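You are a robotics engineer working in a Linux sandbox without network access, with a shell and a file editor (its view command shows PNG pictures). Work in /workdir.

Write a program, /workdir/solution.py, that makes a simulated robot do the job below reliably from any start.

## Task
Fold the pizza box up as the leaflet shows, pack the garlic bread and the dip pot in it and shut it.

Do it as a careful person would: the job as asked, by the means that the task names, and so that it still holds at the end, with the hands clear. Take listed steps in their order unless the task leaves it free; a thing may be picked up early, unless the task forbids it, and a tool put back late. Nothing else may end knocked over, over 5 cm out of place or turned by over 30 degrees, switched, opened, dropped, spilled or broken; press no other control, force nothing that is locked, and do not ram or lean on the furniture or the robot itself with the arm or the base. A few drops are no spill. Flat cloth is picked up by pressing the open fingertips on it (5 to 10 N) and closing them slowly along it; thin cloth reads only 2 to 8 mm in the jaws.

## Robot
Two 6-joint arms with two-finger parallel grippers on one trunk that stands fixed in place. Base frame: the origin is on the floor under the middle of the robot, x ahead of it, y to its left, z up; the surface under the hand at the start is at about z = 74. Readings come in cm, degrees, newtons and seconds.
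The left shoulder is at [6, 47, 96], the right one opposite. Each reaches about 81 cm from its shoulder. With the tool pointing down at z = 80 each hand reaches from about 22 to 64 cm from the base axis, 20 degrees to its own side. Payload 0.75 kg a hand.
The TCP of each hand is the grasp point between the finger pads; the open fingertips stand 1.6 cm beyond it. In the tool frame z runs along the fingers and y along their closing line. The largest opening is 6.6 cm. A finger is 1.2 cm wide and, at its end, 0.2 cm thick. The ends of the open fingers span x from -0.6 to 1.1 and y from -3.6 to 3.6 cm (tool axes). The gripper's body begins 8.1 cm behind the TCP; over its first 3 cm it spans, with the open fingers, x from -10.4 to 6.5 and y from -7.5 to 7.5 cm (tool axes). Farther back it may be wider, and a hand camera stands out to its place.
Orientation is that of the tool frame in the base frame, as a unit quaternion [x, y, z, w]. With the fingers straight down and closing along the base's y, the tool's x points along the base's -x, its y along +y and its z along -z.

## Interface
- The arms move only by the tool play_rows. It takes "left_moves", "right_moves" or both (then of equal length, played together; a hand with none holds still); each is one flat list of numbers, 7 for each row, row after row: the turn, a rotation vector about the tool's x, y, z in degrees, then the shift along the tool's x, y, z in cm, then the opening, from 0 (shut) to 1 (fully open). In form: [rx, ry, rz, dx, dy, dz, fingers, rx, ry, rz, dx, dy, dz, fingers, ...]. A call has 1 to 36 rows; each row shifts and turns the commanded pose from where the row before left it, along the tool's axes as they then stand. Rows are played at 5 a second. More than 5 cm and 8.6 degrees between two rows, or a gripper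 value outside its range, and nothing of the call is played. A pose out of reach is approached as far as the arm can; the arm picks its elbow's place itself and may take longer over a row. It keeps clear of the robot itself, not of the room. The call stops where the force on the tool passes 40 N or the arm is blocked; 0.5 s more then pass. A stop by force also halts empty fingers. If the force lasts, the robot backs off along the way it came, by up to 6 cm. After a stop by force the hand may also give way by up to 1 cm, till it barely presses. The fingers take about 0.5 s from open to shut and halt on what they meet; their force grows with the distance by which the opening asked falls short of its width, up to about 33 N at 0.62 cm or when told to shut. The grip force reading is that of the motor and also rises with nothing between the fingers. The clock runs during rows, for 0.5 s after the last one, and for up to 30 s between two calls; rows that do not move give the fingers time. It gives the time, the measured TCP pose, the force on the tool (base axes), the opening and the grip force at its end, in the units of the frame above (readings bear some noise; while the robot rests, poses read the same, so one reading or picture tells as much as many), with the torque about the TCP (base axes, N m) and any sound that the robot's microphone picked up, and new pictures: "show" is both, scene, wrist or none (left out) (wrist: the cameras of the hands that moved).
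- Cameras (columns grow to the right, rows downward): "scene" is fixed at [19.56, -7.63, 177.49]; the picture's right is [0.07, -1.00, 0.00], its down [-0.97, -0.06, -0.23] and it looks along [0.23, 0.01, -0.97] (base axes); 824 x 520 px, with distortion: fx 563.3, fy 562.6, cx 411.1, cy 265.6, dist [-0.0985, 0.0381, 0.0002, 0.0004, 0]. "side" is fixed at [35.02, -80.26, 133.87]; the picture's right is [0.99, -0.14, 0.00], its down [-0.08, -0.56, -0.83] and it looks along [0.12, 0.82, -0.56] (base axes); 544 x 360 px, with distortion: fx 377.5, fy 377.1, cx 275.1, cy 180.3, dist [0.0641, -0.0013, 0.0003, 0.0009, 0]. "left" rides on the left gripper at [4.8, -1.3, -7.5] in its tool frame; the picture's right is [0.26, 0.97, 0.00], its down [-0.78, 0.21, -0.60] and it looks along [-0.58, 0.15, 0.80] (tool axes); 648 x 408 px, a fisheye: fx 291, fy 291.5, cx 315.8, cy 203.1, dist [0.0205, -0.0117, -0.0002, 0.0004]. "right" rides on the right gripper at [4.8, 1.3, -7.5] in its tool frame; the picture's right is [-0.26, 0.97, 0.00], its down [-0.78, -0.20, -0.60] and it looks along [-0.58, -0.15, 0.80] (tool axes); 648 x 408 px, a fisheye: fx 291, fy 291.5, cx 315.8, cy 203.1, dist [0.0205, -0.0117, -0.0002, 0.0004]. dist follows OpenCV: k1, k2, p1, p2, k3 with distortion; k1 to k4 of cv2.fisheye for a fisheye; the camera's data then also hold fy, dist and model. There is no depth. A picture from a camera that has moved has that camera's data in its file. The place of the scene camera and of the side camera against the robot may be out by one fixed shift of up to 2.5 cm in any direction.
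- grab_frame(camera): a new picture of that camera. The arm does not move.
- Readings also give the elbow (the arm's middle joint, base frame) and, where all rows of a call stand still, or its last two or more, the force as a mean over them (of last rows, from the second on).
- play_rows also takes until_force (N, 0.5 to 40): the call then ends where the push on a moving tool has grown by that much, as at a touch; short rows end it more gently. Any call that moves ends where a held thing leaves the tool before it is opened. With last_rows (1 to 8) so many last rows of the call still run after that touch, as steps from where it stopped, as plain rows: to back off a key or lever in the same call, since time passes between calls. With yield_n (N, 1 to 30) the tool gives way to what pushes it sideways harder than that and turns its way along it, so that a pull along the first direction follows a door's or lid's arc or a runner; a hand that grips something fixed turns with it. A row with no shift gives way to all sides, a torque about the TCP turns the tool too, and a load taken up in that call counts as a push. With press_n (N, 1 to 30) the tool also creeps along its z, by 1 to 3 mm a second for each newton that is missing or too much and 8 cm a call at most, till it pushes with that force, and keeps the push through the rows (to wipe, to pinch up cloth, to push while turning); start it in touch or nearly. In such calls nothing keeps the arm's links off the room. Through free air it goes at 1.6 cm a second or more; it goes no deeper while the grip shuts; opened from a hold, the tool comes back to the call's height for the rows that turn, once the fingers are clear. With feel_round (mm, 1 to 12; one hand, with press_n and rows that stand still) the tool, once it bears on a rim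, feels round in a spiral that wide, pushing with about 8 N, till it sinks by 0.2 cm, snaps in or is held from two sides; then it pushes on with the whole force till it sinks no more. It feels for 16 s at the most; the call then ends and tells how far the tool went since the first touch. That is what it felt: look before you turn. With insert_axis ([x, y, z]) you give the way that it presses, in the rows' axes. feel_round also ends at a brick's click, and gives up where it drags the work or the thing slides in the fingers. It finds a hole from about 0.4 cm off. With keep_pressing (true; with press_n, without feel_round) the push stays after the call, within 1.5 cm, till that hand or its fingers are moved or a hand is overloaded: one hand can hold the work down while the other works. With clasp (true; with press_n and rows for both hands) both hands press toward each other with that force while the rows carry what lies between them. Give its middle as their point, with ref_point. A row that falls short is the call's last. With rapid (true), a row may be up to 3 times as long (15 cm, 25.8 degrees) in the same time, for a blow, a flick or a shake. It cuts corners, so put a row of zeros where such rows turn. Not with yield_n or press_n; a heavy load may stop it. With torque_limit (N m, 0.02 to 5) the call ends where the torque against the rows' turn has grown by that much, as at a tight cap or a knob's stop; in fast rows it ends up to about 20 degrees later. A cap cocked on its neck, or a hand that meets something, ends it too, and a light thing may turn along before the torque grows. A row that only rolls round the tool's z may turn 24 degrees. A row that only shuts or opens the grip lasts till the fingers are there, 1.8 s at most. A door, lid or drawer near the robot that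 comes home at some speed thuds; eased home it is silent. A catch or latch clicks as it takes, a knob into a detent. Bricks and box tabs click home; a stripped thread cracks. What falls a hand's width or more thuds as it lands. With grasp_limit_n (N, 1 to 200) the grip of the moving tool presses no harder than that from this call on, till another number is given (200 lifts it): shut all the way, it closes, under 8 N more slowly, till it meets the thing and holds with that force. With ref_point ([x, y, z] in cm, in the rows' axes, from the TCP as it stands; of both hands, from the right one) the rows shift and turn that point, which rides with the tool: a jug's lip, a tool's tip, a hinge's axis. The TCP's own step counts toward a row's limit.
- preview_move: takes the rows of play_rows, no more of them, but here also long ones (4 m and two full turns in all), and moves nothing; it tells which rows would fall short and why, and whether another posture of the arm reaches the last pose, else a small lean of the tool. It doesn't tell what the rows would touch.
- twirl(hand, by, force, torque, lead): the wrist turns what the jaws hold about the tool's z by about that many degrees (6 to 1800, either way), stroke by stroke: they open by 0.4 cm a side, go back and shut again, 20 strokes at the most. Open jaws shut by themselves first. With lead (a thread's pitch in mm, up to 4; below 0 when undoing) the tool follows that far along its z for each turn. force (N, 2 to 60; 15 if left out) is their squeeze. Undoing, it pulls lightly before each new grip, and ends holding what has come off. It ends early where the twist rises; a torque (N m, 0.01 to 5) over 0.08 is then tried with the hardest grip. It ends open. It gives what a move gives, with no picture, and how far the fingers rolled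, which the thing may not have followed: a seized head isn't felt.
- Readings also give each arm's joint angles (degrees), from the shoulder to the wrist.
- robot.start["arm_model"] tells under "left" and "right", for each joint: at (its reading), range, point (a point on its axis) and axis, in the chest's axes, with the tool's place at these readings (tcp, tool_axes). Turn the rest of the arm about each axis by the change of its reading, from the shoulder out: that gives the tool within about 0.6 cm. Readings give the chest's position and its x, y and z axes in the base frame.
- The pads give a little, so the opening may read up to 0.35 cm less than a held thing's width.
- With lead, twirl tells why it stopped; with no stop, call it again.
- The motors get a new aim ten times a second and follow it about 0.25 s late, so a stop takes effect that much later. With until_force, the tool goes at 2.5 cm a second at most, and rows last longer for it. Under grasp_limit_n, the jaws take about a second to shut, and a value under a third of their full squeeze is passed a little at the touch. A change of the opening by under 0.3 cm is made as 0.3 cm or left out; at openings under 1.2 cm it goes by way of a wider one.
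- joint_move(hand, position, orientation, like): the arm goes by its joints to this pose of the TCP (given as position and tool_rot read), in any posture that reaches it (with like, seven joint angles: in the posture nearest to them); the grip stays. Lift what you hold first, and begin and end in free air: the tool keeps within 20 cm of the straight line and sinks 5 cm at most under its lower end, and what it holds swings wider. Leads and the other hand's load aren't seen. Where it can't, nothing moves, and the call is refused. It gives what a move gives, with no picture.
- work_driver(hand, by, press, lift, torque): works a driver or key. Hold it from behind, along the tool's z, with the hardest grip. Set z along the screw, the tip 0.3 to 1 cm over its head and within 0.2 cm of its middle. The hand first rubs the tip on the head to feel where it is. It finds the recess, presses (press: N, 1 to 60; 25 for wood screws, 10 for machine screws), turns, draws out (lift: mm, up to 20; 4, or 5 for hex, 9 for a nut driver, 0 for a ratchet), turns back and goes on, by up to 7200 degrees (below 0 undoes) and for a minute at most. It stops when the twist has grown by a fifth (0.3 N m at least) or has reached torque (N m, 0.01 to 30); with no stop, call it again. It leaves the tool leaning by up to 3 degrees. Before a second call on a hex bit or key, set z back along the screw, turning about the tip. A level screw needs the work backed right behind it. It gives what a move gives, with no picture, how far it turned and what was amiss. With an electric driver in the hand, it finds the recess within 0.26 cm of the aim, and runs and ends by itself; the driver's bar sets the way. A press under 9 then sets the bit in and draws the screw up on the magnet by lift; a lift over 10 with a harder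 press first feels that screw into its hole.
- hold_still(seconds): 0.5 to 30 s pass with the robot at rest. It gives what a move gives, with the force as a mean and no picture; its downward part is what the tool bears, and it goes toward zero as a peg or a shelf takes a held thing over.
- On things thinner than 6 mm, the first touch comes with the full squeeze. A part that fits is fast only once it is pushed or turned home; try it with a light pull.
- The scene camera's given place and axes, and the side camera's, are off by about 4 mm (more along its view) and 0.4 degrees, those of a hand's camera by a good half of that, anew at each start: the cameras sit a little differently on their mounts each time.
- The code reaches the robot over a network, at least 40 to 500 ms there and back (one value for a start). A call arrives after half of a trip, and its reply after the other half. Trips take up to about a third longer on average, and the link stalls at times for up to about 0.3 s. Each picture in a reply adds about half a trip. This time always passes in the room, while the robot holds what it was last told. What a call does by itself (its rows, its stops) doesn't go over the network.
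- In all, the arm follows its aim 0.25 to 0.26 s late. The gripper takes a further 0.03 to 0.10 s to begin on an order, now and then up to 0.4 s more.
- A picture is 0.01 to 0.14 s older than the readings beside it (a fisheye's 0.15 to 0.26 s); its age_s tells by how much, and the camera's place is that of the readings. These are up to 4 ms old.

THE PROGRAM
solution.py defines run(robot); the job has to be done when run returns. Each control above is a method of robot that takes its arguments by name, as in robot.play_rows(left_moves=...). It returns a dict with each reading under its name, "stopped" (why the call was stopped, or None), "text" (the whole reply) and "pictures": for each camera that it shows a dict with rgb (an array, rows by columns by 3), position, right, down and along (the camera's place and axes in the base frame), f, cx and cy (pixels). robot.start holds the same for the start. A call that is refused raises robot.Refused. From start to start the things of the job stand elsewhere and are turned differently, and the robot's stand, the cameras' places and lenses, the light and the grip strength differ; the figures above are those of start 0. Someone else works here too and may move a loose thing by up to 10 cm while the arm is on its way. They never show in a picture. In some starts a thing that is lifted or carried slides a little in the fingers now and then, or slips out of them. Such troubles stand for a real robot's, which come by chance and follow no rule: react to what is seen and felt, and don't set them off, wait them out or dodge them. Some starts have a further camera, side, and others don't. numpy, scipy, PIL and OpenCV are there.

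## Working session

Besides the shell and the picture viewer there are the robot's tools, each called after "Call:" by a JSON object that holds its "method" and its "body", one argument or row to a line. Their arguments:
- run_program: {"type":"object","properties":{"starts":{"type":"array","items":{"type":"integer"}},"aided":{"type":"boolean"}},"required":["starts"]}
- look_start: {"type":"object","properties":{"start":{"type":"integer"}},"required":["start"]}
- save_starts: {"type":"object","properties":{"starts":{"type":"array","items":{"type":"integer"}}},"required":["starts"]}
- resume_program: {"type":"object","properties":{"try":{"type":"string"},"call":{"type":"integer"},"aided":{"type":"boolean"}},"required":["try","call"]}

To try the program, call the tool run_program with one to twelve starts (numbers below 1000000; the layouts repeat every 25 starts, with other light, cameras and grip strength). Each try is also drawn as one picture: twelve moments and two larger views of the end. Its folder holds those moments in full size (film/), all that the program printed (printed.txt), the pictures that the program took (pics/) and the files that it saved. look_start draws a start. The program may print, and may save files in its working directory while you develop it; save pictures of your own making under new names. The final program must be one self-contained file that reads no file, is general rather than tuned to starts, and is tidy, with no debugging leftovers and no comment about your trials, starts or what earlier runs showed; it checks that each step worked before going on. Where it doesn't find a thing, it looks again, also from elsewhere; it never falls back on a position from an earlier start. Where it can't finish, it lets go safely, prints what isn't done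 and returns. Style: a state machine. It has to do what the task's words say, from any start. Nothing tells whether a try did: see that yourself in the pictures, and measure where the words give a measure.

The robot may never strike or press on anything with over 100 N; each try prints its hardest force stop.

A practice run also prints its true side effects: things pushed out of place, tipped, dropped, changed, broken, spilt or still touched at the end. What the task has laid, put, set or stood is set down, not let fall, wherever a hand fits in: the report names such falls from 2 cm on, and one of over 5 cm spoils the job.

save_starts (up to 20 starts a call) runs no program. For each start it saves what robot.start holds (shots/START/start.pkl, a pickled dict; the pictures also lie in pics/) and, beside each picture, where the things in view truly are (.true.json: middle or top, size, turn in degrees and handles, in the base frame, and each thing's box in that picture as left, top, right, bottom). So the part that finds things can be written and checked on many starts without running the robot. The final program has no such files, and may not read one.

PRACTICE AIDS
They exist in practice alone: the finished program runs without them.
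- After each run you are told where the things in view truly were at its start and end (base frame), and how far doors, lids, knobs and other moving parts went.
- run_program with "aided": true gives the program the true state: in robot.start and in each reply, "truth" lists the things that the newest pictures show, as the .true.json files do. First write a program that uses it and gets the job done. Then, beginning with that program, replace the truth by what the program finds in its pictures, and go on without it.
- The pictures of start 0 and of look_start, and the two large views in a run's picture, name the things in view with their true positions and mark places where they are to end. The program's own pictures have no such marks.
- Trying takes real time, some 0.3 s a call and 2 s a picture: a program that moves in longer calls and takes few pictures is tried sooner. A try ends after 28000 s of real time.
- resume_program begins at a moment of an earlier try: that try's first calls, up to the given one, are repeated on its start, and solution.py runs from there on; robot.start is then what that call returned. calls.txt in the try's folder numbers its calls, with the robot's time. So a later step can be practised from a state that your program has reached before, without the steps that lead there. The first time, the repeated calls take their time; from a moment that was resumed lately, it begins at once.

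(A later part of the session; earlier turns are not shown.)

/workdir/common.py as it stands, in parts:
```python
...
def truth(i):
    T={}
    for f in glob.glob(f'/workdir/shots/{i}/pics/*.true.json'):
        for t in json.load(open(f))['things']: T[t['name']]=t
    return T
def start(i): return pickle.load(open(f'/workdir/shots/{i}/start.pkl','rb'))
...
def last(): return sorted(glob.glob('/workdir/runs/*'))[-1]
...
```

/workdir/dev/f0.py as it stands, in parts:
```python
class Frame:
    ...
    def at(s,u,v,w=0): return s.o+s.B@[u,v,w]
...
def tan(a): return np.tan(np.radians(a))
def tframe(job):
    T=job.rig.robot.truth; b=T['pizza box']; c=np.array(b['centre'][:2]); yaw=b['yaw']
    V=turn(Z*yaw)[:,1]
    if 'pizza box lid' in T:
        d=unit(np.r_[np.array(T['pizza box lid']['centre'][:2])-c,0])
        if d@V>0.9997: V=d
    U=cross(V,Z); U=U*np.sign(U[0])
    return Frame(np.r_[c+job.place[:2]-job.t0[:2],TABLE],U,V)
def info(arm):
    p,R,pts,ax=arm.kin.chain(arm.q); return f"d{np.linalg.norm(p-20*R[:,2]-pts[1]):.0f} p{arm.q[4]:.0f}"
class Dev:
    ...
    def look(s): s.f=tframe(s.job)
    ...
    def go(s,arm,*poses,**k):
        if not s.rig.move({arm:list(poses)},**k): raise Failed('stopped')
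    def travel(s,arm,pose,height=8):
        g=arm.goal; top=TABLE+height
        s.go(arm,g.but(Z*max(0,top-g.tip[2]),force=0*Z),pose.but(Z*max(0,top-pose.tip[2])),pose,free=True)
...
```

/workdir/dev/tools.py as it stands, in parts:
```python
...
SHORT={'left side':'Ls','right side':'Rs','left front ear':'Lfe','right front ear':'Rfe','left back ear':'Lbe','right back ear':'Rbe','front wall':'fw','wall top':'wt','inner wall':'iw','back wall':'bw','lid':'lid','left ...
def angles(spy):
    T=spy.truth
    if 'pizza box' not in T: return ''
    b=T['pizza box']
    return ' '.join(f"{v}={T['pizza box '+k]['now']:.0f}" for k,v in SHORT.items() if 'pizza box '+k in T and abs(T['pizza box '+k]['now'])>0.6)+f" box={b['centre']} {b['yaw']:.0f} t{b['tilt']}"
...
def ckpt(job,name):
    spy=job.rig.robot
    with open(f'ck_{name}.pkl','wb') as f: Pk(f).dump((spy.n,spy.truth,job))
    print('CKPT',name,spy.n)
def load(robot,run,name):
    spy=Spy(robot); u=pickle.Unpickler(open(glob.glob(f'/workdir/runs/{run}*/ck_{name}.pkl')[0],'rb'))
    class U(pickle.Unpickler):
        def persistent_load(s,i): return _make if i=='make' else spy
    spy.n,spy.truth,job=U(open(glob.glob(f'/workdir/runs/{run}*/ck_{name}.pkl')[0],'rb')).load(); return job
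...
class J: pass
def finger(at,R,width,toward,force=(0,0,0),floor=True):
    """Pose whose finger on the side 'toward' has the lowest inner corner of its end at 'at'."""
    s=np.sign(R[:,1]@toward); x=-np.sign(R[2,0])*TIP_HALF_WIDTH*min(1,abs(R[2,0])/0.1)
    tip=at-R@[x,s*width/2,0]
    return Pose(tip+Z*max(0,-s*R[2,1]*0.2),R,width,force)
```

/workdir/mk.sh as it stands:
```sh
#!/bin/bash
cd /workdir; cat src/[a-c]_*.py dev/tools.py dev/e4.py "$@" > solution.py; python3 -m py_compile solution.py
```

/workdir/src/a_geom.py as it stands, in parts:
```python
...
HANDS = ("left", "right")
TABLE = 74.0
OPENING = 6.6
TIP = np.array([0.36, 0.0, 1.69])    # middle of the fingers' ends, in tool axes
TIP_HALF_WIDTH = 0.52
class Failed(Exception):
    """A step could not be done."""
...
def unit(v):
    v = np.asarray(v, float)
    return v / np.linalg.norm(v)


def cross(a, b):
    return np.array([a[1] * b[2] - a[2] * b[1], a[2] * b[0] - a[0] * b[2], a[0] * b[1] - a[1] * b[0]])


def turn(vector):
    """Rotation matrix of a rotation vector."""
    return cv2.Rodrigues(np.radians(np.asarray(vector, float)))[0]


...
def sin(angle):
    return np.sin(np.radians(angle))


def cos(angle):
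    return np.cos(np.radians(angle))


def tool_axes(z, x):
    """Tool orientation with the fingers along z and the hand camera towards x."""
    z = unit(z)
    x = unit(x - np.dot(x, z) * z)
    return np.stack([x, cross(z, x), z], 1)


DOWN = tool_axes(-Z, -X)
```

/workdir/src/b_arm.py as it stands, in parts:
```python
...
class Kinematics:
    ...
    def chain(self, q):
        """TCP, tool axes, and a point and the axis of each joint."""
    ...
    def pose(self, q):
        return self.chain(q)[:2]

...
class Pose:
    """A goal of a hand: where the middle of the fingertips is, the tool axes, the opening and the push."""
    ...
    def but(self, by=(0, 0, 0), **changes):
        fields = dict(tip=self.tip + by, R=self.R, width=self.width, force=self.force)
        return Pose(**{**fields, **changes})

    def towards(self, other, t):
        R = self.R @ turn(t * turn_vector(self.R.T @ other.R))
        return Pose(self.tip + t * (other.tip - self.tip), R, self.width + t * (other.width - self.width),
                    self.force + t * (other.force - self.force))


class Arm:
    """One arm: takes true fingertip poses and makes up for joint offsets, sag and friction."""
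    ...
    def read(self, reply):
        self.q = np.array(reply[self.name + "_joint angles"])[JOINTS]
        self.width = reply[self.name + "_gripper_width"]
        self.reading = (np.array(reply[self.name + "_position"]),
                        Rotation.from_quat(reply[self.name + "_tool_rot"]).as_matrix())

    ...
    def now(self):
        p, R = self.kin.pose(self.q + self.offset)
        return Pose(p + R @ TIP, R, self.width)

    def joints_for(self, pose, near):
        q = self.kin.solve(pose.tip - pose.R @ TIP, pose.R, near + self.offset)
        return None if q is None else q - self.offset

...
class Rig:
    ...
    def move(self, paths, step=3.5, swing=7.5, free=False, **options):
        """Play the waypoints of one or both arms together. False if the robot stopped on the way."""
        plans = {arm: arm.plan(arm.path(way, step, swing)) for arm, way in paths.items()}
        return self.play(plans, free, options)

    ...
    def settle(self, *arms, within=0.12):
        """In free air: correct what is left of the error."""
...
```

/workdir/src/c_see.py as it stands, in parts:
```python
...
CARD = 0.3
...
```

Call:
{"method": "resume_program", "body": {
  "try": "028_start1",
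  "call": 25,
  "aided": true
}}

```text
start 1: the program crashed; ended at 41 s after 9 calls; force stops 1, the hardest at 50 N; side effects: pizza box is still touched; picture: runs/030_start1/film.png
truly, at the start (base frame, cm): pizza box middle [38.6, -1.4, 74.1], turned 7.0 degrees; garlic bread middle [56.6, 39.3, 75.2], turned 115.0 degrees; pizza box inside top [38.5, -1.2, 74.3], turned 7.0 degrees; dip pot middle [41.4, -38.5, 75.1], turned 73.0 degrees; pizza box back wall middle [37.0, 10.6, 74.1], turned to -0.0 degrees (shut 90.0, open 0.0); pizza box left back ear middle [25.5, 9.0, 74.1], turned to 0.0 degrees (shut 90.0, open 0.0); pizza box lid middle [35.5, 22.1, 74.1], turned to 0.0 degrees (shut 90.0, open 0.0); pizza box left lid wing middle [24.9, 21.1, 74.1], turned to 0.0 degrees (shut 90.0, open 0.0); pizza box right back ear middle [48.5, 12.1, 74.1], turned to 0.0 degrees (shut 90.0, open 0.0); pizza box left side middle [27.0, -2.9, 74.1], turned to 0.0 degrees (shut 90.0, open 0.0); pizza box left front ear middle [28.7, -15.1, 74.1], turned to -0.0 degrees (shut 90.0, open 0.0); pizza box right lid wing middle [46.0, 23.8, 74.1], turned to 0.0 degrees (shut 90.0, open 0.0); pizza box front wall middle [40.1, -13.4, 74.1], turned to -0.0 degrees (shut 90.0, open 0.0); pizza box wall top middle [40.5, -16.2, 74.1], turned to -0.0 degrees (shut 90.0, open 0.0); pizza box inner wall middle [40.9, -18.9, 74.1], turned to 0.0 degrees (shut 90.0, open 0.0); pizza box right side middle [50.1, 0.1, 74.1], turned to 0.0 degrees (shut 90.0, open 0.0)
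truly, at the end (base frame, cm): pizza box middle [39.0, -9.0, 74.2], turned 1.0 degrees; garlic bread middle [56.6, 39.3, 75.2], turned 115.0 degrees; pizza box inside top [39.0, -8.8, 74.3], turned 1.0 degrees; dip pot middle [41.4, -38.5, 75.1], turned 73.0 degrees; pizza box left side middle [27.4, -9.2, 74.2], turned to 0.0 degrees (shut 90.0, open 0.0); pizza box left front ear middle [27.6, -21.4, 74.2], turned to 0.0 degrees (shut 90.0, open 0.0); pizza box back wall middle [38.9, 3.1, 74.2], turned to -0.0 degrees (shut 90.0, open 0.0); pizza box right side middle [50.7, -8.9, 74.2], turned to 0.0 degrees (shut 90.0, open 0.0); pizza box front wall middle [39.2, -21.1, 74.2], turned to 0.0 degrees (shut 90.0, open 0.0); pizza box left back ear middle [27.3, 2.9, 74.2], turned to 0.0 degrees (shut 90.0, open 0.0); pizza box right back ear middle [50.5, 3.2, 74.2], turned to 0.0 degrees (shut 90.0, open 0.0); pizza box wall top middle [39.3, -23.9, 74.2], turned to 0.0 degrees (shut 90.0, open 0.0); pizza box inner wall middle [39.3, -26.7, 74.2], turned to 0.0 degrees (shut 90.0, open 0.0); pizza box right front ear middle [50.8, -21.1, 74.2], turned to 0.0 degrees (shut 90.0, open 0.0); pizza box lid middle [38.7, 14.7, 74.1], turned to -0.0 degrees (shut 90.0, open 0.0); pizza box left lid wing middle [28.1, 14.9, 74.2], turned to 0.0 degrees (shut 90.0, open 0.0)
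truly, parts that move: pizza box back wall turns from 90 (shut) to 0 (open) degrees: -0 at the start, -0 to -0 on the way, -0 at the end; pizza box left back ear turns from 90 (shut) to 0 (open) degrees: 0 at the start, 0 to 0 on the way, 0 at the end; pizza box lid turns from 90 (shut) to 0 (open) degrees: 0 at the start, 0 to 0 on the way, -0 at the end; pizza box left lid wing turns from 90 (shut) to 0 (open) degrees: 0 at the start, 0 to 0 on the way, 0 at the end; pizza box right back ear turns from 90 (shut) to 0 (open) degrees: 0 at the start, 0 to 0 on the way, 0 at the end; pizza box left side turns from 90 (shut) to 0 (open) degrees: 0 at the start, 0 to 10.3 on the way, 0 at the end; pizza box left front ear turns from 90 (shut) to 0 (open) degrees: -0 at the start, -0 to -0 on the way, 0 at the end; pizza box right lid wing turns from 90 (shut) to 0 (open) degrees: 0 at the start, 0 to 0 on the way, 0 at the end
left N15 g8 e[-0.63  0.09  0.12] F34 d40 p40 w5.56 6.9: 3.0(0.1,5.52) 6.5(3.0,5.52) 10.3(6.3,5.52) Ls=10 box=[39.0, -9.0, 74.1] 1 t0
   TEXT 34 stops so far: 1, the hardest at 50 N
   TEXT 34 stopped in row 1 (right hand): the force on the tool passed its limit at 50 N (the readings are from after the stop); the commanded pose is now the measured one
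stopped: stopped in row 1 (right hand): the force on the tool passed its limit at 50 N (the readings are from after the stop); the commanded pose is now the measured one
Traceback (most recent call last):
  File "solution.py", line 670, in run
    print(out,angles(spy)); d.go(A,A.goal.but(width=6.6),A.goal.but(Z+N,width=6.6,force=0*Z),step=1,grasp_limit_n=200)
                            ~~~~^^^^^^^^^^^^^^^^^^^^^^^^^^^^^^^^^^^^^^^^^^^^^^^^^^^^^^^^^^^^^^^^^^^^^^^^^^^^^^^^^^^^^^
  File "solution.py", line 618, in go
    if not s.rig.move({arm:list(poses)},**k): raise Failed('stopped')
                                              ^^^^^^^^^^^^^^^^^^^^^^^
<run_path>.Failed: stopped
```

```bash
cd /workdir && cat > dev/x3.py <<'E'
def tips(d,A,N,hinge):
    n=A.now(); y=n.R[:,1]*np.sign(n.R[:,1]@N)*A.width/2
    return f"[in {(n.tip-y-hinge)@N:.2f},{(n.tip-y)[2]-74:.2f} out {(n.tip+y-hinge)@N:.2f},{(n.tip+y)[2]-74:.2f}]"
def run(robot):
    job=load(robot,'028','held'); d=Dev(job); A,B=d.A,d.B; spy=d.spy
    d.go(B,B.goal.but(Z,force=0*Z),B.goal.but(8*Z+22*Y,force=0*Z))
    F=lambda:f" F{np.linalg.norm(spy.last[A.name+'_contact_force']):.0f}"
    for sd,name in ((-1,'left'),(1,'right')):
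      for down,grip,lean in ((10,7,0),(10,11,0),(6,11,0),(10,11,15)):
        d.look(); f=d.f; N=sd*f.U; hinge=f.at(sd*9.17,-7); L=4.87; own=-f.V; ax=cross(N,Z)
        RR=lambda th:turn(ax*th)@tool_axes(-Z-tan(lean)*own,own)
        piv=hinge+(L+.55-6.58)*N+CARD*Z
        Q=lambda th,w,F:finger(piv,RR(th),6.58,-N,F).but(width=w)
        d.travel(A,Q(-4,6.6,0*Z).but(.7*Z),2); d.rig.settle(A)
        d.go(A,Q(-4,6.6,0*Z),Q(-4,6.6,-down*Z),step=.4); out=f"{name} N{down} g{grip} l{lean} {info(A)}"+F()+tips(d,A,N,hinge)
        d.go(A,*[Q(th,4.5,-down*Z) for th in (-4,-4,-3.5,-3,-2.5,-2,-1.5,-1)],grasp_limit_n=5); out+=F()+tips(d,A,N,hinge)
        for th in np.arange(2,15,3):
            d.go(A,Q(th,4.5,-down*Z),step=.4,swing=1.5,grasp_limit_n=grip); a=spy.truth[f'pizza box {name} side']['now']; n=A.now()
            out+=f" {a:.1f}({np.degrees(np.arcsin(n.R[:,2]@N)):.1f},{A.width})"
            if a>11 or (th>4 and a<.5): break
        print(out,F(),tips(d,A,N,hinge),angles(spy)); g=A.goal.but(width=A.width+.3,force=0*Z); d.go(A,g,g.but(Z),g.but(1.5*Z,width=6.6),step=1)
E
./mk.sh dev/f0.py dev/x3.py
```

```text
(no output)
```

Call:
{"method": "resume_program", "body": {
  "try": "028_start1",
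  "call": 25,
  "aided": true
}}

```text
start 1: the program ran to its end; ended at 161 s after 74 calls; force stops 0; side effects: none; picture: runs/031_start1/film.png
truly, at the start (base frame, cm): pizza box middle [38.6, -1.4, 74.1], turned 7.0 degrees; garlic bread middle [56.6, 39.3, 75.2], turned 115.0 degrees; pizza box inside top [38.5, -1.2, 74.3], turned 7.0 degrees; dip pot middle [41.4, -38.5, 75.1], turned 73.0 degrees; pizza box back wall middle [37.0, 10.6, 74.1], turned to -0.0 degrees (shut 90.0, open 0.0); pizza box left back ear middle [25.5, 9.0, 74.1], turned to 0.0 degrees (shut 90.0, open 0.0); pizza box lid middle [35.5, 22.1, 74.1], turned to 0.0 degrees (shut 90.0, open 0.0); pizza box left lid wing middle [24.9, 21.1, 74.1], turned to 0.0 degrees (shut 90.0, open 0.0); pizza box right back ear middle [48.5, 12.1, 74.1], turned to 0.0 degrees (shut 90.0, open 0.0); pizza box left side middle [27.0, -2.9, 74.1], turned to 0.0 degrees (shut 90.0, open 0.0); pizza box left front ear middle [28.7, -15.1, 74.1], turned to -0.0 degrees (shut 90.0, open 0.0); pizza box right lid wing middle [46.0, 23.8, 74.1], turned to 0.0 degrees (shut 90.0, open 0.0); pizza box front wall middle [40.1, -13.4, 74.1], turned to -0.0 degrees (shut 90.0, open 0.0); pizza box wall top middle [40.5, -16.2, 74.1], turned to -0.0 degrees (shut 90.0, open 0.0); pizza box inner wall middle [40.9, -18.9, 74.1], turned to 0.0 degrees (shut 90.0, open 0.0); pizza box right side middle [50.1, 0.1, 74.1], turned to 0.0 degrees (shut 90.0, open 0.0)
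truly, at the end (base frame, cm): pizza box middle [39.5, -8.2, 74.2], turned 1.0 degrees; garlic bread middle [56.6, 39.3, 75.2], turned 115.0 degrees; pizza box inside top [39.5, -8.0, 74.3], turned 1.0 degrees; dip pot middle [41.4, -38.5, 75.1], turned 73.0 degrees; pizza box right front ear middle [51.3, -20.3, 74.2], turned to 0.0 degrees (shut 90.0, open 0.0); pizza box right side middle [51.1, -8.0, 74.2], turned to 0.0 degrees (shut 90.0, open 0.0); pizza box lid middle [39.2, 15.5, 74.1], turned to 0.0 degrees (shut 90.0, open 0.0); pizza box front wall middle [39.7, -20.3, 74.2], turned to 0.2 degrees (shut 90.0, open 0.0); pizza box wall top middle [39.7, -23.1, 74.2], turned to -0.0 degrees (shut 90.0, open 0.0); pizza box left lid wing middle [28.6, 15.7, 74.2], turned to 0.0 degrees (shut 90.0, open 0.0); pizza box right lid wing middle [49.8, 16.0, 74.2], turned to 0.0 degrees (shut 90.0, open 0.0); pizza box lid flap middle [39.0, 26.7, 74.2], turned to 0.0 degrees (shut 90.0, open 0.0); pizza box back wall middle [39.4, 3.9, 74.2], turned to -0.0 degrees (shut 90.0, open 0.0); pizza box inner wall middle [39.8, -25.9, 74.2], turned to -0.0 degrees (shut 90.0, open 0.0); pizza box right back ear middle [51.0, 4.0, 74.2], turned to 0.1 degrees (shut 90.0, open 0.0); pizza box left back ear middle [27.8, 3.7, 74.2], turned to 0.0 degrees (shut 90.0, open 0.0)
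truly, parts that move: pizza box back wall turns from 90 (shut) to 0 (open) degrees: -0 at the start, -0 to -0 on the way, -0 at the end; pizza box left back ear turns from 90 (shut) to 0 (open) degrees: 0 at the start, 0 to 0 on the way, 0 at the end; pizza box lid turns from 90 (shut) to 0 (open) degrees: 0 at the start, 0 to 0 on the way, 0 at the end; pizza box left lid wing turns from 90 (shut) to 0 (open) degrees: 0 at the start, 0 to 0 on the way, 0 at the end; pizza box right back ear turns from 90 (shut) to 0 (open) degrees: 0 at the start, 0 to 0.1 on the way, 0.1 at the end; pizza box left side turns from 90 (shut) to 0 (open) degrees: 0 at the start, 0 to 11.4 on the way, 0.1 at the end; pizza box left front ear turns from 90 (shut) to 0 (open) degrees: -0 at the start, -0 to -0 on the way, 0 at the end; pizza box right lid wing turns from 90 (shut) to 0 (open) degrees: 0 at the start, 0 to 0 on the way, 0 at the end
left N10 g7 l0 d37 p36 F33[in -0.92,0.51 out 5.67,0.08] F29[in -0.38,0.28 out 4.98,0.19] 4.4(2.0,5.36) 8.1(5.2,5.36) 11.1(7.9,5.32)  F28 [in -0.44,0.37 out 4.83,1.10] Ls=11 box=[38.9, -8.8, 74.1] 1 t0
left N10 g11 l0 d38 p36 F23[in -1.13,0.53 out 5.42,0.05] F28[in 0.33,0.29 out 4.97,0.23] 0.0(2.4,4.64) 0.0(5.4,4.64)  F24 [in 0.33,0.34 out 4.95,0.78]  box=[39.3, -8.6, 74.2] 1 t0
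left N6 g11 l0 d38 p36 F23[in -1.07,0.49 out 5.52,0.06] F23[in -0.19,0.30 out 4.93,0.21] 4.9(2.1,5.12) 8.3(5.2,5.12) -0.0(8.2,4.4)  F17 [in 0.16,0.29 out 4.52,0.91]  box=[39.7, -8.5, 74.2] 2 t0
left N10 g11 l15 d34 p20 F23[in -1.18,0.65 out 5.37,0.19] F31[in 0.01,0.42 out 5.01,0.37] 5.4(2.5,4.96) 8.3(5.0,4.96) 11.4(8.0,4.96)  F26 [in -0.08,0.45 out 4.83,1.16] Ls=11 box=[40.1, -8.3, 74.1] 2 t0
right N10 g7 l0 d58 p76 F27[in -0.97,0.43 out 5.42,-0.01] F29[in 0.07,0.22 out 4.79,0.16] 4.3(1.8,4.72) 7.4(4.8,4.72) 10.4(7.9,4.72) -0.0(10.8,4.36)  F23 [in -0.00,0.23 out 4.28,1.04]  box=[40.2, -8.3, 74.2] 2 t0
right N10 g11 l0 d57 p74 F19[in -1.03,0.42 out 5.40,0.01] F29[in -0.15,0.34 out 4.89,0.26] 4.3(1.7,4.72) 7.1(4.9,4.64) -0.0(7.6,4.4)  F23 [in -0.03,0.27 out 4.33,0.86]  box=[39.9, -8.2, 74.2] 2 t0
right N6 g11 l0 d57 p74 F25[in -0.90,0.37 out 5.68,-0.04] F28[in -0.00,0.25 out 4.64,0.16] 3.4(1.8,4.64) 0.4(4.9,4.48)  F26 [in -0.06,0.24 out 4.40,0.62]  box=[39.8, -8.2, 74.2] 1 t0
right N10 g11 l15 d54 p60 F17[in -0.88,0.55 out 5.62,0.14] F23[in -0.22,0.35 out 4.62,0.24] 5.1(1.8,4.8) 8.1(4.8,4.8) 10.5(7.3,4.8) 0.0(10.1,4.48)  F18 [in -0.17,0.39 out 4.23,1.21]  box=[39.6, -8.2, 74.2] 1 t0
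```

```bash
cd /workdir && cat > off.py <<'E'
# offline: IK, wrist pitch, gripper clearances
import pickle,sys
exec(open('/workdir/src/a_geom.py').read()); exec(open('/workdir/src/b_arm.py').read())
_t=open('/workdir/dev/tools.py').read(); exec(_t[_t.index('def finger('):])
_t=open('/workdir/dev/f0.py').read(); exec(_t[:_t.index('def tframe')])
np.set_printoptions(precision=1,suppress=True,linewidth=200)
S0=pickle.load(open('/workdir/shots/0/start.pkl','rb')); ARMS={n:Arm(n,S0) for n in HANDS}
def boxes(w):
    b=[(-2,2,-7.7,7.7,-10,-7.3),(-3,3,-3.5,3.5,-19,-10),(2,6.5,-3,3,-10,-6.8),(-12,-2,-2.5,2.5,-14.5,-8.7)]
    for s in(1,-1):
        for z0,z1,x0,x1,t in((.7,1.69,-.35,1.1,.6),(-1,.7,-.8,1.45,1.3),(-3,-1,-1.7,1.9,2.1),(-7.3,-3,-3.3,2.6,3.1)):
            y=sorted([s*w/2,s*(w/2+t)]); b.append((x0,x1,*y,z0,z1))
    return np.array(b,float).reshape(-1,3,2)
def cloud(pose):
    P=[]
    for b in boxes(pose.width):
        g=np.stack(np.meshgrid(*[np.linspace(a,c,max(2,int((c-a)/1.2)+2)) for a,c in b]),-1).reshape(-1,3); P.append(g)
    return (np.concatenate(P)-TIP)@pose.R.T+pose.tip
def dist(P,pose):
    l=(P-pose.tip)@pose.R+TIP; b=boxes(pose.width)
    return np.linalg.norm(np.maximum(np.maximum(b[None,:,:,0]-l[:,None],l[:,None]-b[None,:,:,1]),0),axis=2).min()
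def ik(name,pose,q0=None):
    a=ARMS[name]; q=a.q if q0 is None else q0
    if q0 is None:
        n=a.now()
        for t in np.linspace(.1,1,10):
            q=a.joints_for(n.towards(pose,t),q)
            if q is None: return None
        return q
    return a.joints_for(pose,q)
def rep(name,pose,other=None,q0=None):
    q=ik(name,pose,q0)
    if q is None: return 'NO IK'
    p,R,pts,ax=ARMS[name].kin.chain(q); c=cloud(pose); low=c[c[:,2]<84.5]
    s=f"d{np.linalg.norm(p-20*R[:,2]-pts[1]):.0f} fr{q[3]:.0f} p{q[4]:.0f} r{q[5]:.0f} xmin{low[:,0].min() if len(low) else 99:.1f}"
    body=c[((c-pose.tip)@pose.R)[:,2]<-8.4]; s+=f" zb{body[:,2].min()-74:.1f}"
    if other is not None: s+=f" gap{dist(c,other):.1f}"
    return s
def frame(x,y,yaw): B=turn(Z*yaw); return Frame([x,y,TABLE],B[:,0],B[:,1])
def holdpose(f,u,v,lean,own): return Pose(f.at(u,v,CARD+.3),tool_axes(-Z-tan(lean)*own,own),6.6)
E
cat > o1.py <<'E'
from off import *
for x,y,yaw in ((37,-9,-20),(37,-10,-15),(38,-8,-25),(39,-9,0)):
  f=frame(x,y,yaw); print('==',x,y,yaw)
  for hy in (0,-10,-20):
    own=turn(Z*hy)@Y; H=holdpose(f,0,2,35,own); print(' hold',hy,rep('left',H))
    for sd in (-1,1):
        N=sd*f.U; out=''
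        for lean in (0,10,20):
            R=tool_axes(-Z-tan(8)*N+tan(lean)*f.V,-f.V)
            out+=f' | l{lean} '+rep('right',finger(f.at(sd*13,-2,0),R,6.6,N),H)
        print('   ',sd,out)
E
python3 o1.py
```

```text
== 37 -9 -20Traceback (most recent call last):
  File "/workdir/o1.py", line 5, in <module>
    own=turn(Z*hy)@Y; H=holdpose(f,0,2,35,own); print(' hold',hy,rep('left',H))
                        ~~~~~~~~^^^^^^^^^^^^^^
  File "/workdir/off.py", line 40, in holdpose
    def holdpose(f,u,v,lean,own): return Pose(f.at(u,v,CARD+.3),tool_axes(-Z-tan(lean)*own,own),6.6)
                                                       ^^^^
NameError: name 'CARD' is not defined
```

```bash
cd /workdir && sed -i 's/^np.set_printoptions/CARD=0.3\nnp.set_printoptions/' off.py && python3 o1.py
```

```text
== 37 -9 -20
 hold 0 d53 fr39 p33 r-66 xmin30.0 zb4.0
    -1  | l0 d45 fr-11 p47 r3 xmin18.0 zb8.3 gap0.0 | l10 d42 fr-13 p33 r5 xmin17.6 zb7.4 gap0.0 | l20 d38 fr-20 p17 r11 xmin16.9 zb6.1 gap0.0
    1  | l0 d53 fr7 p66 r-36 xmin38.9 zb8.3 gap1.5 | l10 d51 fr15 p53 r-43 xmin38.5 zb7.4 gap1.8 | l20 d47 fr28 p42 r-55 xmin37.9 zb6.1 gap2.8
 hold -10 d54 fr40 p42 r-75 xmin30.7 zb4.0
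    -1  | l0 d45 fr-11 p47 r3 xmin18.0 zb8.3 gap0.0 | l10 d42 fr-13 p33 r5 xmin17.6 zb7.4 gap0.0 | l20 d38 fr-20 p17 r11 xmin16.9 zb6.1 gap0.4
    1  | l0 d53 fr7 p66 r-36 xmin38.9 zb8.3 gap0.9 | l10 d51 fr15 p53 r-43 xmin38.5 zb7.4 gap1.1 | l20 d47 fr28 p42 r-55 xmin37.9 zb6.1 gap2.1
 hold -20 d56 fr39 p51 r-82 xmin31.6 zb4.0
    -1  | l0 d45 fr-11 p47 r3 xmin18.0 zb8.3 gap0.2 | l10 d42 fr-13 p33 r5 xmin17.6 zb7.4 gap0.4 | l20 d38 fr-20 p17 r11 xmin16.9 zb6.1 gap1.4
    1  | l0 d53 fr7 p66 r-36 xmin38.9 zb8.3 gap0.2 | l10 d51 fr15 p53 r-43 xmin38.5 zb7.4 gap0.4 | l20 d47 fr28 p42 r-55 xmin37.9 zb6.1 gap1.4
== 37 -10 -15
 hold 0 d53 fr37 p34 r-63 xmin29.8 zb4.0
    -1  | l0 d43 fr-11 p44 r-2 xmin17.8 zb8.3 gap0.0 | l10 d40 fr-12 p29 r-2 xmin17.5 zb7.4 gap0.0 | l20 d36 fr-14 p14 r-1 xmin17.0 zb6.1 gap0.1
    1  | l0 d54 fr7 p67 r-41 xmin39.3 zb8.3 gap1.2 | l10 d51 fr15 p55 r-48 xmin39.0 zb7.4 gap1.4 | l20 d48 fr28 p45 r-60 xmin38.5 zb6.1 gap2.5
 hold -10 d55 fr39 p43 r-73 xmin30.5 zb4.0
    -1  | l0 d43 fr-11 p44 r-2 xmin17.8 zb8.3 gap0.0 | l10 d40 fr-12 p29 r-2 xmin17.5 zb7.4 gap0.0 | l20 d36 fr-14 p14 r-1 xmin17.0 zb6.1 gap0.9
    1  | l0 d54 fr7 p67 r-41 xmin39.3 zb8.3 gap0.6 | l10 d51 fr15 p55 r-48 xmin39.0 zb7.4 gap0.7 | l20 d48 fr28 p45 r-60 xmin38.5 zb6.1 gap1.8
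 hold -20 d56 fr38 p52 r-80 xmin31.4 zb4.0
    -1  | l0 d43 fr-11 p44 r-2 xmin17.8 zb8.3 gap0.6 | l10 d40 fr-12 p29 r-2 xmin17.5 zb7.4 gap0.7 | l20 d36 fr-14 p14 r-1 xmin17.0 zb6.1 gap1.8
    1  | l0 d54 fr7 p67 r-41 xmin39.3 zb8.3 gap0.0 | l10 d51 fr15 p55 r-48 xmin39.0 zb7.4 gap0.0 | l20 d48 fr28 p45 r-60 xmin38.5 zb6.1 gap0.9
== 38 -8 -25
 hold 0 d53 fr39 p34 r-68 xmin31.1 zb4.0
    -1  | l0 d47 fr-10 p51 r7 xmin19.4 zb8.3 gap0.0 | l10 d44 fr-13 p37 r10 xmin18.9 zb7.4 gap0.0 | l20 d40 fr-21 p21 r17 xmin18.0 zb6.1 gap0.0
    1  | l0 d54 fr8 p66 r-32 xmin39.5 zb8.3 gap1.8 | l10 d51 fr15 p53 r-38 xmin39.0 zb7.4 gap2.1 | l20 d48 fr27 p40 r-50 xmin38.3 zb6.1 gap3.0
 hold -10 d54 fr40 p43 r-76 xmin31.8 zb4.0
    -1  | l0 d47 fr-10 p51 r7 xmin19.4 zb8.3 gap0.0 | l10 d44 fr-13 p37 r10 xmin18.9 zb7.4 gap0.0 | l20 d40 fr-21 p21 r17 xmin18.0 zb6.1 gap0.1
    1  | l0 d54 fr8 p66 r-32 xmin39.5 zb8.3 gap1.2 | l10 d51 fr15 p53 r-38 xmin39.0 zb7.4 gap1.4 | l20 d48 fr27 p40 r-50 xmin38.3 zb6.1 gap2.5
 hold -20 d56 fr39 p52 r-83 xmin32.7 zb4.0
    -1  | l0 d47 fr-10 p51 r7 xmin19.4 zb8.3 gap0.0 | l10 d44 fr-13 p37 r10 xmin18.9 zb7.4 gap0.0 | l20 d40 fr-21 p21 r17 xmin18.0 zb6.1 gap0.9
    1  | l0 d54 fr8 p66 r-32 xmin39.5 zb8.3 gap0.6 | l10 d51 fr15 p53 r-38 xmin39.0 zb7.4 gap0.7 | l20 d48 fr27 p40 r-50 xmin38.3 zb6.1 gap1.8
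== 39 -9 0
 hold 0 d53 fr38 p35 r-65 xmin31.3 zb4.0
    -1  | l0 d42 fr-11 p39 r-21 xmin20.1 zb8.3 gap0.2 | l10 d39 fr-4 p26 r-29 xmin20.1 zb7.4 gap0.4 | l20 d36 fr20 p14 r-55 xmin20.1 zb6.1 gap1.4
    1  | l0 d58 fr5 p81 r-53 xmin42.4 zb8.3 gap0.2 | l10 d56 fr14 p69 r-58 xmin42.3 zb7.4 gap0.4 | l20 d54 fr24 p60 r-68 xmin42.2 zb6.1 gap1.4
 hold -10 d55 fr39 p44 r-75 xmin32.0 zb4.0
    -1  | l0 d42 fr-11 p39 r-21 xmin20.1 zb8.3 gap0.9 | l10 d39 fr-4 p26 r-29 xmin20.1 zb7.4 gap1.1 | l20 d36 fr20 p14 r-55 xmin20.1 zb6.1 gap2.1
    1  | l0 d58 fr5 p81 r-53 xmin42.4 zb8.3 gap0.0 | l10 d56 fr14 p69 r-58 xmin42.3 zb7.4 gap0.0 | l20 d54 fr24 p60 r-68 xmin42.2 zb6.1 gap0.4
 hold -20 d57 fr38 p54 r-81 xmin32.9 zb4.0
    -1  | l0 d42 fr-11 p39 r-21 xmin20.1 zb8.3 gap1.5 | l10 d39 fr-4 p26 r-29 xmin20.1 zb7.4 gap1.8 | l20 d36 fr20 p14 r-55 xmin20.1 zb6.1 gap2.8
    1  | l0 d58 fr5 p81 r-53 xmin42.4 zb8.3 gap0.0 | l10 d56 fr14 p69 r-58 xmin42.3 zb7.4 gap0.0 | l20 d54 fr24 p60 r-68 xmin42.2 zb6.1 gap0.0
```

```bash
cd /workdir && cat > o1.py <<'E'
from off import *
for x,y,yaw in ((38,-9,-20),(38,-11,-10)):
  f=frame(x,y,yaw); print('==',x,y,yaw)
  for sd,hy in ((-1,-20),(-1,-10),(1,0),(1,10)):
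   for hl,dv in ((35,6),(45,4),(45,6)):
    own=turn(Z*hy)@Y; H=holdpose(f,-sd*1,3,hl,own)
    N=sd*f.U; out=''
    for lean in (0,12):
        R=tool_axes(-Z-tan(8)*N+tan(lean)*f.V,-f.V)
        out+=f' | l{lean} '+rep('right',finger(f.at(sd*13,3-dv,0),R,6.6,N),H)
    print(sd,hy,hl,dv,rep('left',H)[:18],out)
E
python3 o1.py
```

```text
== 38 -9 -20
-1 -20 35 6 d57 fr38 p55 r-82   | l0 d44 fr-11 p46 r2 xmin18.7 zb8.3 gap2.0 | l12 d40 fr-14 p29 r4 xmin18.2 zb7.2 gap2.6
-1 -20 45 4 d56 fr54 p53 r-96   | l0 d46 fr-11 p49 r2 xmin19.4 zb8.3 gap1.2 | l12 d42 fr-13 p31 r3 xmin18.9 zb7.2 gap1.6
-1 -20 45 6 d56 fr54 p53 r-96   | l0 d44 fr-11 p46 r2 xmin18.7 zb8.3 gap2.1 | l12 d40 fr-14 p29 r4 xmin18.2 zb7.2 gap3.6
-1 -10 35 6 d55 fr39 p45 r-75   | l0 d44 fr-11 p46 r2 xmin18.7 zb8.3 gap1.0 | l12 d40 fr-14 p29 r4 xmin18.2 zb7.2 gap1.5
-1 -10 45 4 d54 fr59 p42 r-94   | l0 d46 fr-11 p49 r2 xmin19.4 zb8.3 gap0.3 | l12 d42 fr-13 p31 r3 xmin18.9 zb7.2 gap0.5
-1 -10 45 6 d54 fr59 p42 r-94   | l0 d44 fr-11 p46 r2 xmin18.7 zb8.3 gap1.1 | l12 d40 fr-14 p29 r4 xmin18.2 zb7.2 gap2.5
1 0 35 6 d52 fr41 p33 r-69   | l0 d53 fr7 p66 r-37 xmin39.6 zb8.3 gap3.1 | l12 d50 fr17 p51 r-46 xmin39.1 zb7.2 gap3.9
1 0 45 4 d50 fr69 p29 r-98   | l0 d55 fr7 p69 r-36 xmin40.3 zb8.3 gap2.8 | l12 d52 fr17 p54 r-44 xmin39.8 zb7.2 gap3.3
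1 0 45 6 d50 fr69 p29 r-98   | l0 d53 fr7 p66 r-37 xmin39.6 zb8.3 gap4.7 | l12 d50 fr17 p51 r-46 xmin39.1 zb7.2 gap5.2
1 10 35 6 d51 fr37 p25 r-56   | l0 d53 fr7 p66 r-37 xmin39.6 zb8.3 gap3.3 | l12 d50 fr17 p51 r-46 xmin39.1 zb7.2 gap4.1
1 10 45 4 d48 fr78 p20 r-98   | l0 d55 fr7 p69 r-36 xmin40.3 zb8.3 gap3.6 | l12 d52 fr17 p54 r-44 xmin39.8 zb7.2 gap4.1
1 10 45 6 d48 fr78 p20 r-98   | l0 d53 fr7 p66 r-37 xmin39.6 zb8.3 gap5.3 | l12 d50 fr17 p51 r-46 xmin39.1 zb7.2 gap5.8
== 38 -11 -10
-1 -20 35 6 d58 fr37 p56 r-78   | l0 d40 fr-12 p39 r-9 xmin18.6 zb8.3 gap2.9 | l12 d37 fr-9 p22 r-13 xmin18.4 zb7.2 gap3.4
-1 -20 45 4 d57 fr52 p53 r-92   | l0 d42 fr-12 p42 r-9 xmin19.0 zb8.3 gap2.0 | l12 d39 fr-9 p25 r-13 xmin18.7 zb7.2 gap2.5
-1 -20 45 6 d57 fr52 p53 r-92   | l0 d40 fr-12 p39 r-9 xmin18.6 zb8.3 gap3.5 | l12 d37 fr-9 p22 r-13 xmin18.4 zb7.2 gap4.5
-1 -10 35 6 d56 fr37 p46 r-71   | l0 d40 fr-12 p39 r-9 xmin18.6 zb8.3 gap2.0 | l12 d37 fr-9 p22 r-13 xmin18.4 zb7.2 gap2.6
-1 -10 45 4 d54 fr57 p42 r-91   | l0 d42 fr-12 p42 r-9 xmin19.0 zb8.3 gap1.2 | l12 d39 fr-9 p25 r-13 xmin18.7 zb7.2 gap1.6
-1 -10 45 6 d54 fr57 p42 r-91   | l0 d40 fr-12 p39 r-9 xmin18.6 zb8.3 gap2.1 | l12 d37 fr-9 p22 r-13 xmin18.4 zb7.2 gap3.6
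1 0 35 6 d53 fr38 p34 r-64   | l0 d54 fr6 p69 r-47 xmin40.5 zb8.3 gap2.9 | l12 d51 fr17 p56 r-56 xmin40.2 zb7.2 gap3.4
1 0 45 4 d51 fr66 p29 r-92   | l0 d55 fr6 p72 r-46 xmin40.8 zb8.3 gap2.0 | l12 d53 fr17 p58 r-54 xmin40.6 zb7.2 gap2.5
1 0 45 6 d51 fr66 p29 r-92   | l0 d54 fr6 p69 r-47 xmin40.5 zb8.3 gap3.5 | l12 d51 fr17 p56 r-56 xmin40.2 zb7.2 gap4.5
1 10 35 6 d52 fr32 p26 r-50   | l0 d54 fr6 p69 r-47 xmin40.5 zb8.3 gap3.1 | l12 d51 fr17 p56 r-56 xmin40.2 zb7.2 gap3.9
1 10 45 4 d50 fr72 p19 r-90   | l0 d55 fr6 p72 r-46 xmin40.8 zb8.3 gap2.8 | l12 d53 fr17 p58 r-54 xmin40.6 zb7.2 gap3.3
1 10 45 6 d50 fr72 p19 r-90   | l0 d54 fr6 p69 r-47 xmin40.5 zb8.3 gap4.7 | l12 d51 fr17 p56 r-56 xmin40.2 zb7.2 gap5.2
```

```bash
cd /workdir && cat > o1.py <<'E'
from off import *
def tool(N,own,tilt,lean): return turn(cross(Z,N)*tilt)@tool_axes(-Z-tan(lean)*own,own)
for x,y,yaw in ((38,-8,-20),(37,-6,-25),(38,-10,-12)):
  f=frame(x,y,yaw); print('==',x,y,yaw)
  for sd,pn,hn,vp,vh,hd,hl in ((-1,'left','right',4,-1,30,30),(-1,'left','right',5,-1,50,30),(1,'right','left',-3,3,20,35)):
    own=f.V if pn=='left' else -f.V; N=sd*f.U
    H=holdpose(f,0,vh,hl,-own*cos(hd)-N*sin(hd)); out=''
    for r,w,tilt,lean in ((4,0,8,10),(0,3.8,15,15),(-3.8,1,35,15)):
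        out+=' | '+rep(pn,finger(f.at(sd*(9.17+r),vp,w),tool(N,own,tilt,lean),6.6,N),H).replace('xmin','x').replace('gap','g')
    print(sd,hd,rep(hn,H)[:18],out)
E
python3 o1.py
```

```text
== 38 -8 -20
-1 30 d44 fr47 p36 r-98   | d49 fr3 p41 r-49 x21.1 zb7.4 g2.1 | d49 fr3 p37 r-54 x25.3 zb10.4 g0.0 | d47 fr-44 p16 r-13 x24.5 zb5.5 g0.0
-1 50 d47 fr40 p50 r-109  | d49 fr3 p40 r-51 x21.5 zb7.4 g2.4 | d49 fr4 p36 r-55 x25.6 zb10.4 g0.0 | d46 fr-45 p15 r-12 x24.9 zb5.5 g0.5
1 20 d52 fr41 p34 r-70   | d51 fr15 p54 r-43 x39.3 zb7.4 g3.4 | d49 fr25 p56 r-47 x36.8 zb10.4 g0.8 | d51 fr39 p70 r-53 x35.8 zb5.5 g1.8
== 37 -6 -25
-1 30 d43 fr48 p32 r-92   | d47 fr5 p38 r-58 x21.0 zb7.4 g2.1 | d47 fr8 p34 r-64 x24.9 zb10.4 g0.0 | d44 fr-44 p10 r-17 x24.4 zb5.5 g0.0
-1 50 d47 fr42 p46 r-103  | d46 fr6 p37 r-59 x21.4 zb7.4 g2.4 | d47 fr8 p33 r-65 x25.3 zb10.4 g0.0 | d44 fr-45 p9 r-17 x24.8 zb5.5 g0.5
1 20 d51 fr45 p36 r-80   | d50 fr15 p51 r-36 x37.8 zb7.4 g3.4 | d48 fr26 p52 r-41 x35.3 zb10.4 g0.8 | d50 fr42 p65 r-49 x34.3 zb5.5 g1.8
== 38 -10 -12
-1 30 d44 fr45 p42 r-106  | d52 fr-1 p46 r-36 x20.0 zb7.4 g2.1 | d51 fr-3 p40 r-38 x24.5 zb10.4 g0.0 | d49 fr-45 p25 r-3 x23.4 zb5.5 g0.0
-1 50 d47 fr37 p55 r-116  | d51 fr-1 p44 r-37 x20.2 zb7.4 g2.4 | d51 fr-3 p39 r-39 x24.7 zb10.4 g0.0 | d49 fr-47 p24 r-1 x23.6 zb5.5 g0.5
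1 20 d52 fr35 p28 r-55   | d52 fr15 p58 r-52 x40.2 zb7.4 g3.4 | d50 fr24 p60 r-56 x37.6 zb10.4 g0.8 | d52 fr35 p77 r-57 x36.6 zb5.5 g1.8
```

```bash
cd /workdir && cat > o1.py <<'E'
from off import *
def peg(f,N,own,tilt,lean): return turn(cross(Z,N)*tilt)@tool_axes(-Z-tan(lean)*own,-f.U)
for x,y,yaw in ((39.5,-8,-22),(39,-10,-15)):
  f=frame(x,y,yaw); print('==',x,y,yaw)
  for sd,pn,hn,vp,vh,hd,hl,lean in ((-1,'left','right',4,-1,30,30,10),(-1,'left','right',4,-2,30,30,15),(-1,'right','left',-3,3,0,35,10),(1,'right','left',-3,2,20,35,20),(1,'right','left',-4,2,20,35,25)):
    own=f.V if pn=='left' else -f.V; N=sd*f.U
    H=holdpose(f,0,vh,hl,-own*cos(hd)-N*sin(hd)); out=''
    for r,w,tilt in ((4.6,0,15),(0.4,3.8,5),(-3.5,1,5)):
        out+=' | '+rep(pn,Pose(f.at(sd*(9.17+r),vp,w),peg(f,N,own,tilt,lean),0),H).replace('xmin','x').replace('gap','g')
    print(sd,pn[0],rep(hn,H)[:18],out)
E
python3 o1.py
```

```text
== 39.5 -8 -22
-1 l d44 fr46 p36 r-96   | d45 fr-6 p28 r46 x19.5 zb6.0 g1.2 | d51 fr6 p51 r33 x28.8 zb11.1 g0.0 | d54 fr7 p54 r31 x28.8 zb8.3 g0.0
-1 l d43 fr48 p36 r-98   | d44 fr4 p23 r35 x19.9 zb5.6 g2.9 | d50 fr13 p46 r27 x29.0 zb10.3 g0.5 | d53 fr13 p49 r25 x29.1 zb7.5 g0.6
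-1 r d57 fr39 p57 r-85   | d42 fr-27 p35 r114 x15.6 zb6.0 g3.2 | d42 fr-6 p38 r86 x25.3 zb11.1 g1.4 | d43 fr-5 p34 r81 x24.8 zb8.3 g1.5
1 r d54 fr39 p38 r-69   | d53 fr30 p56 r33 x45.2 zb5.0 g8.4 | d48 fr23 p43 r39 x42.3 zb9.4 g2.9 | d45 fr26 p35 r39 x36.3 zb6.6 g2.0
1 r d54 fr39 p38 r-69   | d50 fr37 p50 r25 x44.4 zb4.1 g9.3 | d45 fr33 p37 r28 x41.6 zb8.5 g4.6 | d43 fr38 p30 r26 x35.6 zb5.7 g2.1
== 39 -10 -15
-1 l d44 fr46 p41 r-104  | d48 fr-11 p33 r61 x17.8 zb6.0 g1.2 | d53 fr4 p53 r45 x27.6 zb11.1 g0.0 | d55 fr4 p56 r42 x27.5 zb8.3 g0.0
-1 l d43 fr46 p40 r-106  | d46 fr-6 p26 r56 x18.0 zb5.6 g2.9 | d51 fr9 p47 r40 x27.7 zb10.3 g0.5 | d54 fr10 p49 r37 x27.7 zb7.5 g0.6
-1 r d56 fr38 p50 r-77   | d38 fr-31 p28 r110 x15.2 zb6.0 g3.2 | d39 fr-3 p33 r75 x25.2 zb11.1 g1.4 | d40 fr-2 p31 r69 x24.8 zb8.3 g1.5
1 r d54 fr34 p33 r-57   | d54 fr29 p61 r27 x46.1 zb5.0 g8.4 | d48 fr25 p46 r30 x43.7 zb9.4 g2.9 | d45 fr28 p38 r28 x36.9 zb6.6 g2.0
1 r d54 fr34 p33 r-57   | d52 fr35 p56 r20 x45.5 zb4.1 g9.3 | d46 fr33 p42 r20 x43.2 zb8.5 g4.6 | d43 fr39 p34 r16 x36.4 zb5.7 g2.1
```

```bash
cd /workdir && cat > dev/g0.py <<'E'
class Frame:
    def __init__(s,o,U,V): s.o,s.U,s.V=np.asarray(o,float),U,V; s.B=np.stack([U,V,Z],1)
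    def at(s,u,v,w=0): return s.o+s.B@[u,v,w]
    def local(s,p): return (p-s.o)@s.B
def tan(a): return np.tan(np.radians(a))
def tframe(job):
    T=job.rig.robot.truth; b=T['pizza box']; c=np.array(b['centre'][:2]); yaw=b['yaw']
    V=turn(Z*yaw)[:,1]
    if 'pizza box lid' in T:
        d=unit(np.r_[np.array(T['pizza box lid']['centre'][:2])-c,0])
        if d@V>0.9999 and abs(T['pizza box back wall']['now'])<20: V=d
    U=cross(V,Z); U=U*np.sign(U[0])
    return Frame(np.r_[c+job.place[:2]-job.t0[:2],TABLE],U,V)
def info(arm):
    p,R,pts,ax=arm.kin.chain(arm.q); return f"d{np.linalg.norm(p-20*R[:,2]-pts[1]):.0f} p{arm.q[4]:.0f}"
class Dev:
    def __init__(s,job):
        s.job=job; s.rig=job.rig; s.spy=job.rig.robot; s.look()
        s.B=s.rig.arms['left' if s.f.V[1]>0 else 'right']; s.A=s.rig.arms['right' if s.f.V[1]>0 else 'left']; s.m=s.B.side
    def look(s): s.f=tframe(s.job)
    def F(s,a): return 'F%.0f'%np.linalg.norm(s.spy.last[a.name+'_contact_force'])
    def err(s,a): return (a.now().tip-a.goal.tip)@s.f.B
    def st(s,tag,a): print(tag,s.err(a),s.F(a),info(a),angles(s.spy))
    def ang(s,k): return s.spy.truth['pizza box '+{v:k for k,v in SHORT.items()}[k]]['now']
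    def LR(s,sd): return 'R' if sd*s.m>0 else 'L'
    def own(s,arm): return s.f.V if arm is s.B else -s.f.V
    def go(s,arm,*poses,**k):
        if not s.rig.move({arm:list(poses)},**k): raise Failed('stopped')
    def travel(s,arm,pose,height=8):
        g=arm.goal; top=TABLE+height
        s.go(arm,g.but(Z*max(0,top-g.tip[2]),force=0*Z),pose.but(Z*max(0,top-pose.tip[2])),pose,free=True)
    def park(s,arm,height=12): s.travel(arm,Pose([34,arm.side*30,TABLE+height+2],DOWN,arm.goal.width),height)
    def hold(s,arm,u,v,lean=35,force=18,height=8,way=None):
        own=s.own(arm) if way is None else way; R=tool_axes(-Z-tan(lean)*own,own)
        p=Pose(s.f.at(u,v,CARD+TIP_HALF_WIDTH*sin(lean)),R,OPENING)
        s.travel(arm,p.but(0.8*Z),height); s.go(arm,p,p.but(force=-force*Z),step=.4)
    def slide(s,arm,centre,yaw,force=6):
        f=s.f; g=arm.goal.but(force=-force*Z); V=turn(Z*yaw*s.m)@Y*s.m; centre=np.array(centre)*[1,s.m]
        a=np.degrees(np.arctan2(cross(f.V,V)[2],f.V@V)); S=turn(Z*a)
        end=g.but(tip=np.r_[centre,TABLE]+S@(g.tip-f.o),R=S@g.R)
        end=end.but(force=g.force+2.5*unit(end.tip-g.tip))
        s.go(arm,g,end,end.but(force=0*Z),end.but(1.5*Z,force=0*Z),step=1.2,swing=3); s.look()
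    def peg(s,arm,lean): return tool_axes(-Z-tan(lean)*s.own(arm),-s.f.U)
E
cat > dev/x4.py <<'E'
def run(robot):
    job=load(robot,'012','cal'); d=Dev(job); A,B=d.A,d.B; spy=d.spy
    d.park(A); d.hold(B,0,10,30,6,way=turn(Z*20)@d.f.V); d.slide(B,[39.5,-8],-22); d.st('dragged',B); ckpt(job,'station')
    for sd,P_,H_,vp,vh,hd,hl in ((1,A,B,-3,2,20,35),(-1,B,A,5,-1,30,30)):
      d.park(P_); d.look(); N=sd*d.f.U; d.hold(H_,0,vh,hl,way=d.own(H_)*cos(hd)-N*sin(hd)); d.st('held',H_); ckpt(job,f'held{sd}'); k=d.LR(sd)+'s'; first=8
      for kind,push in (('peg',10),('peg',15),('peg',20),('open',10),('open',15)):
        d.look(); f=d.f; N=sd*f.U; hinge=f.at(sd*9.17,vp); L=4.87; own=d.own(P_)
        if kind=='peg': R=turn(cross(Z,N)*-1)@d.peg(P_,15); P=lambda r,w,F=0*Z:Pose(hinge+(r+.52)*N+(w+.05)*Z,R,0.3,F)
        else: R=turn(cross(Z,N)*8)@tool_axes(-Z-tan(8)*own,own); P=lambda r,w,F=0*Z:finger(hinge+r*N+w*Z,R,OPENING,N,F)
        d.travel(P_,P(L+.6,.6),first); first=2; d.rig.settle(P_)
        d.go(P_,P(L+.6,0),P(L+.6,0,-3*Z),P(L,0,-2*Z),P(L,0,-2*Z-push/2*N),P(L,0,-2*Z-push*N),step=.3)
        e=d.err(P_); out=f"{k} {kind} P{push} e{e} {d.F(P_)} {info(P_)}:"
        for h in np.arange(.4,3.1,.4):
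            d.go(P_,P(L-.07*h*h,h,-push*N),step=.4); a=d.ang(k); e=d.err(P_)
            out+=f" {a:.1f}({e[0]*sd:.1f},{h+e[2]:.2f})"
            if a>11 or (h>1.4 and a<.5): break
        print(out,d.F(P_),angles(spy)); d.go(P_,P(L+1,1.2),step=1)
E
./mk.sh dev/g0.py dev/x4.py
```

```text
(no output)
```

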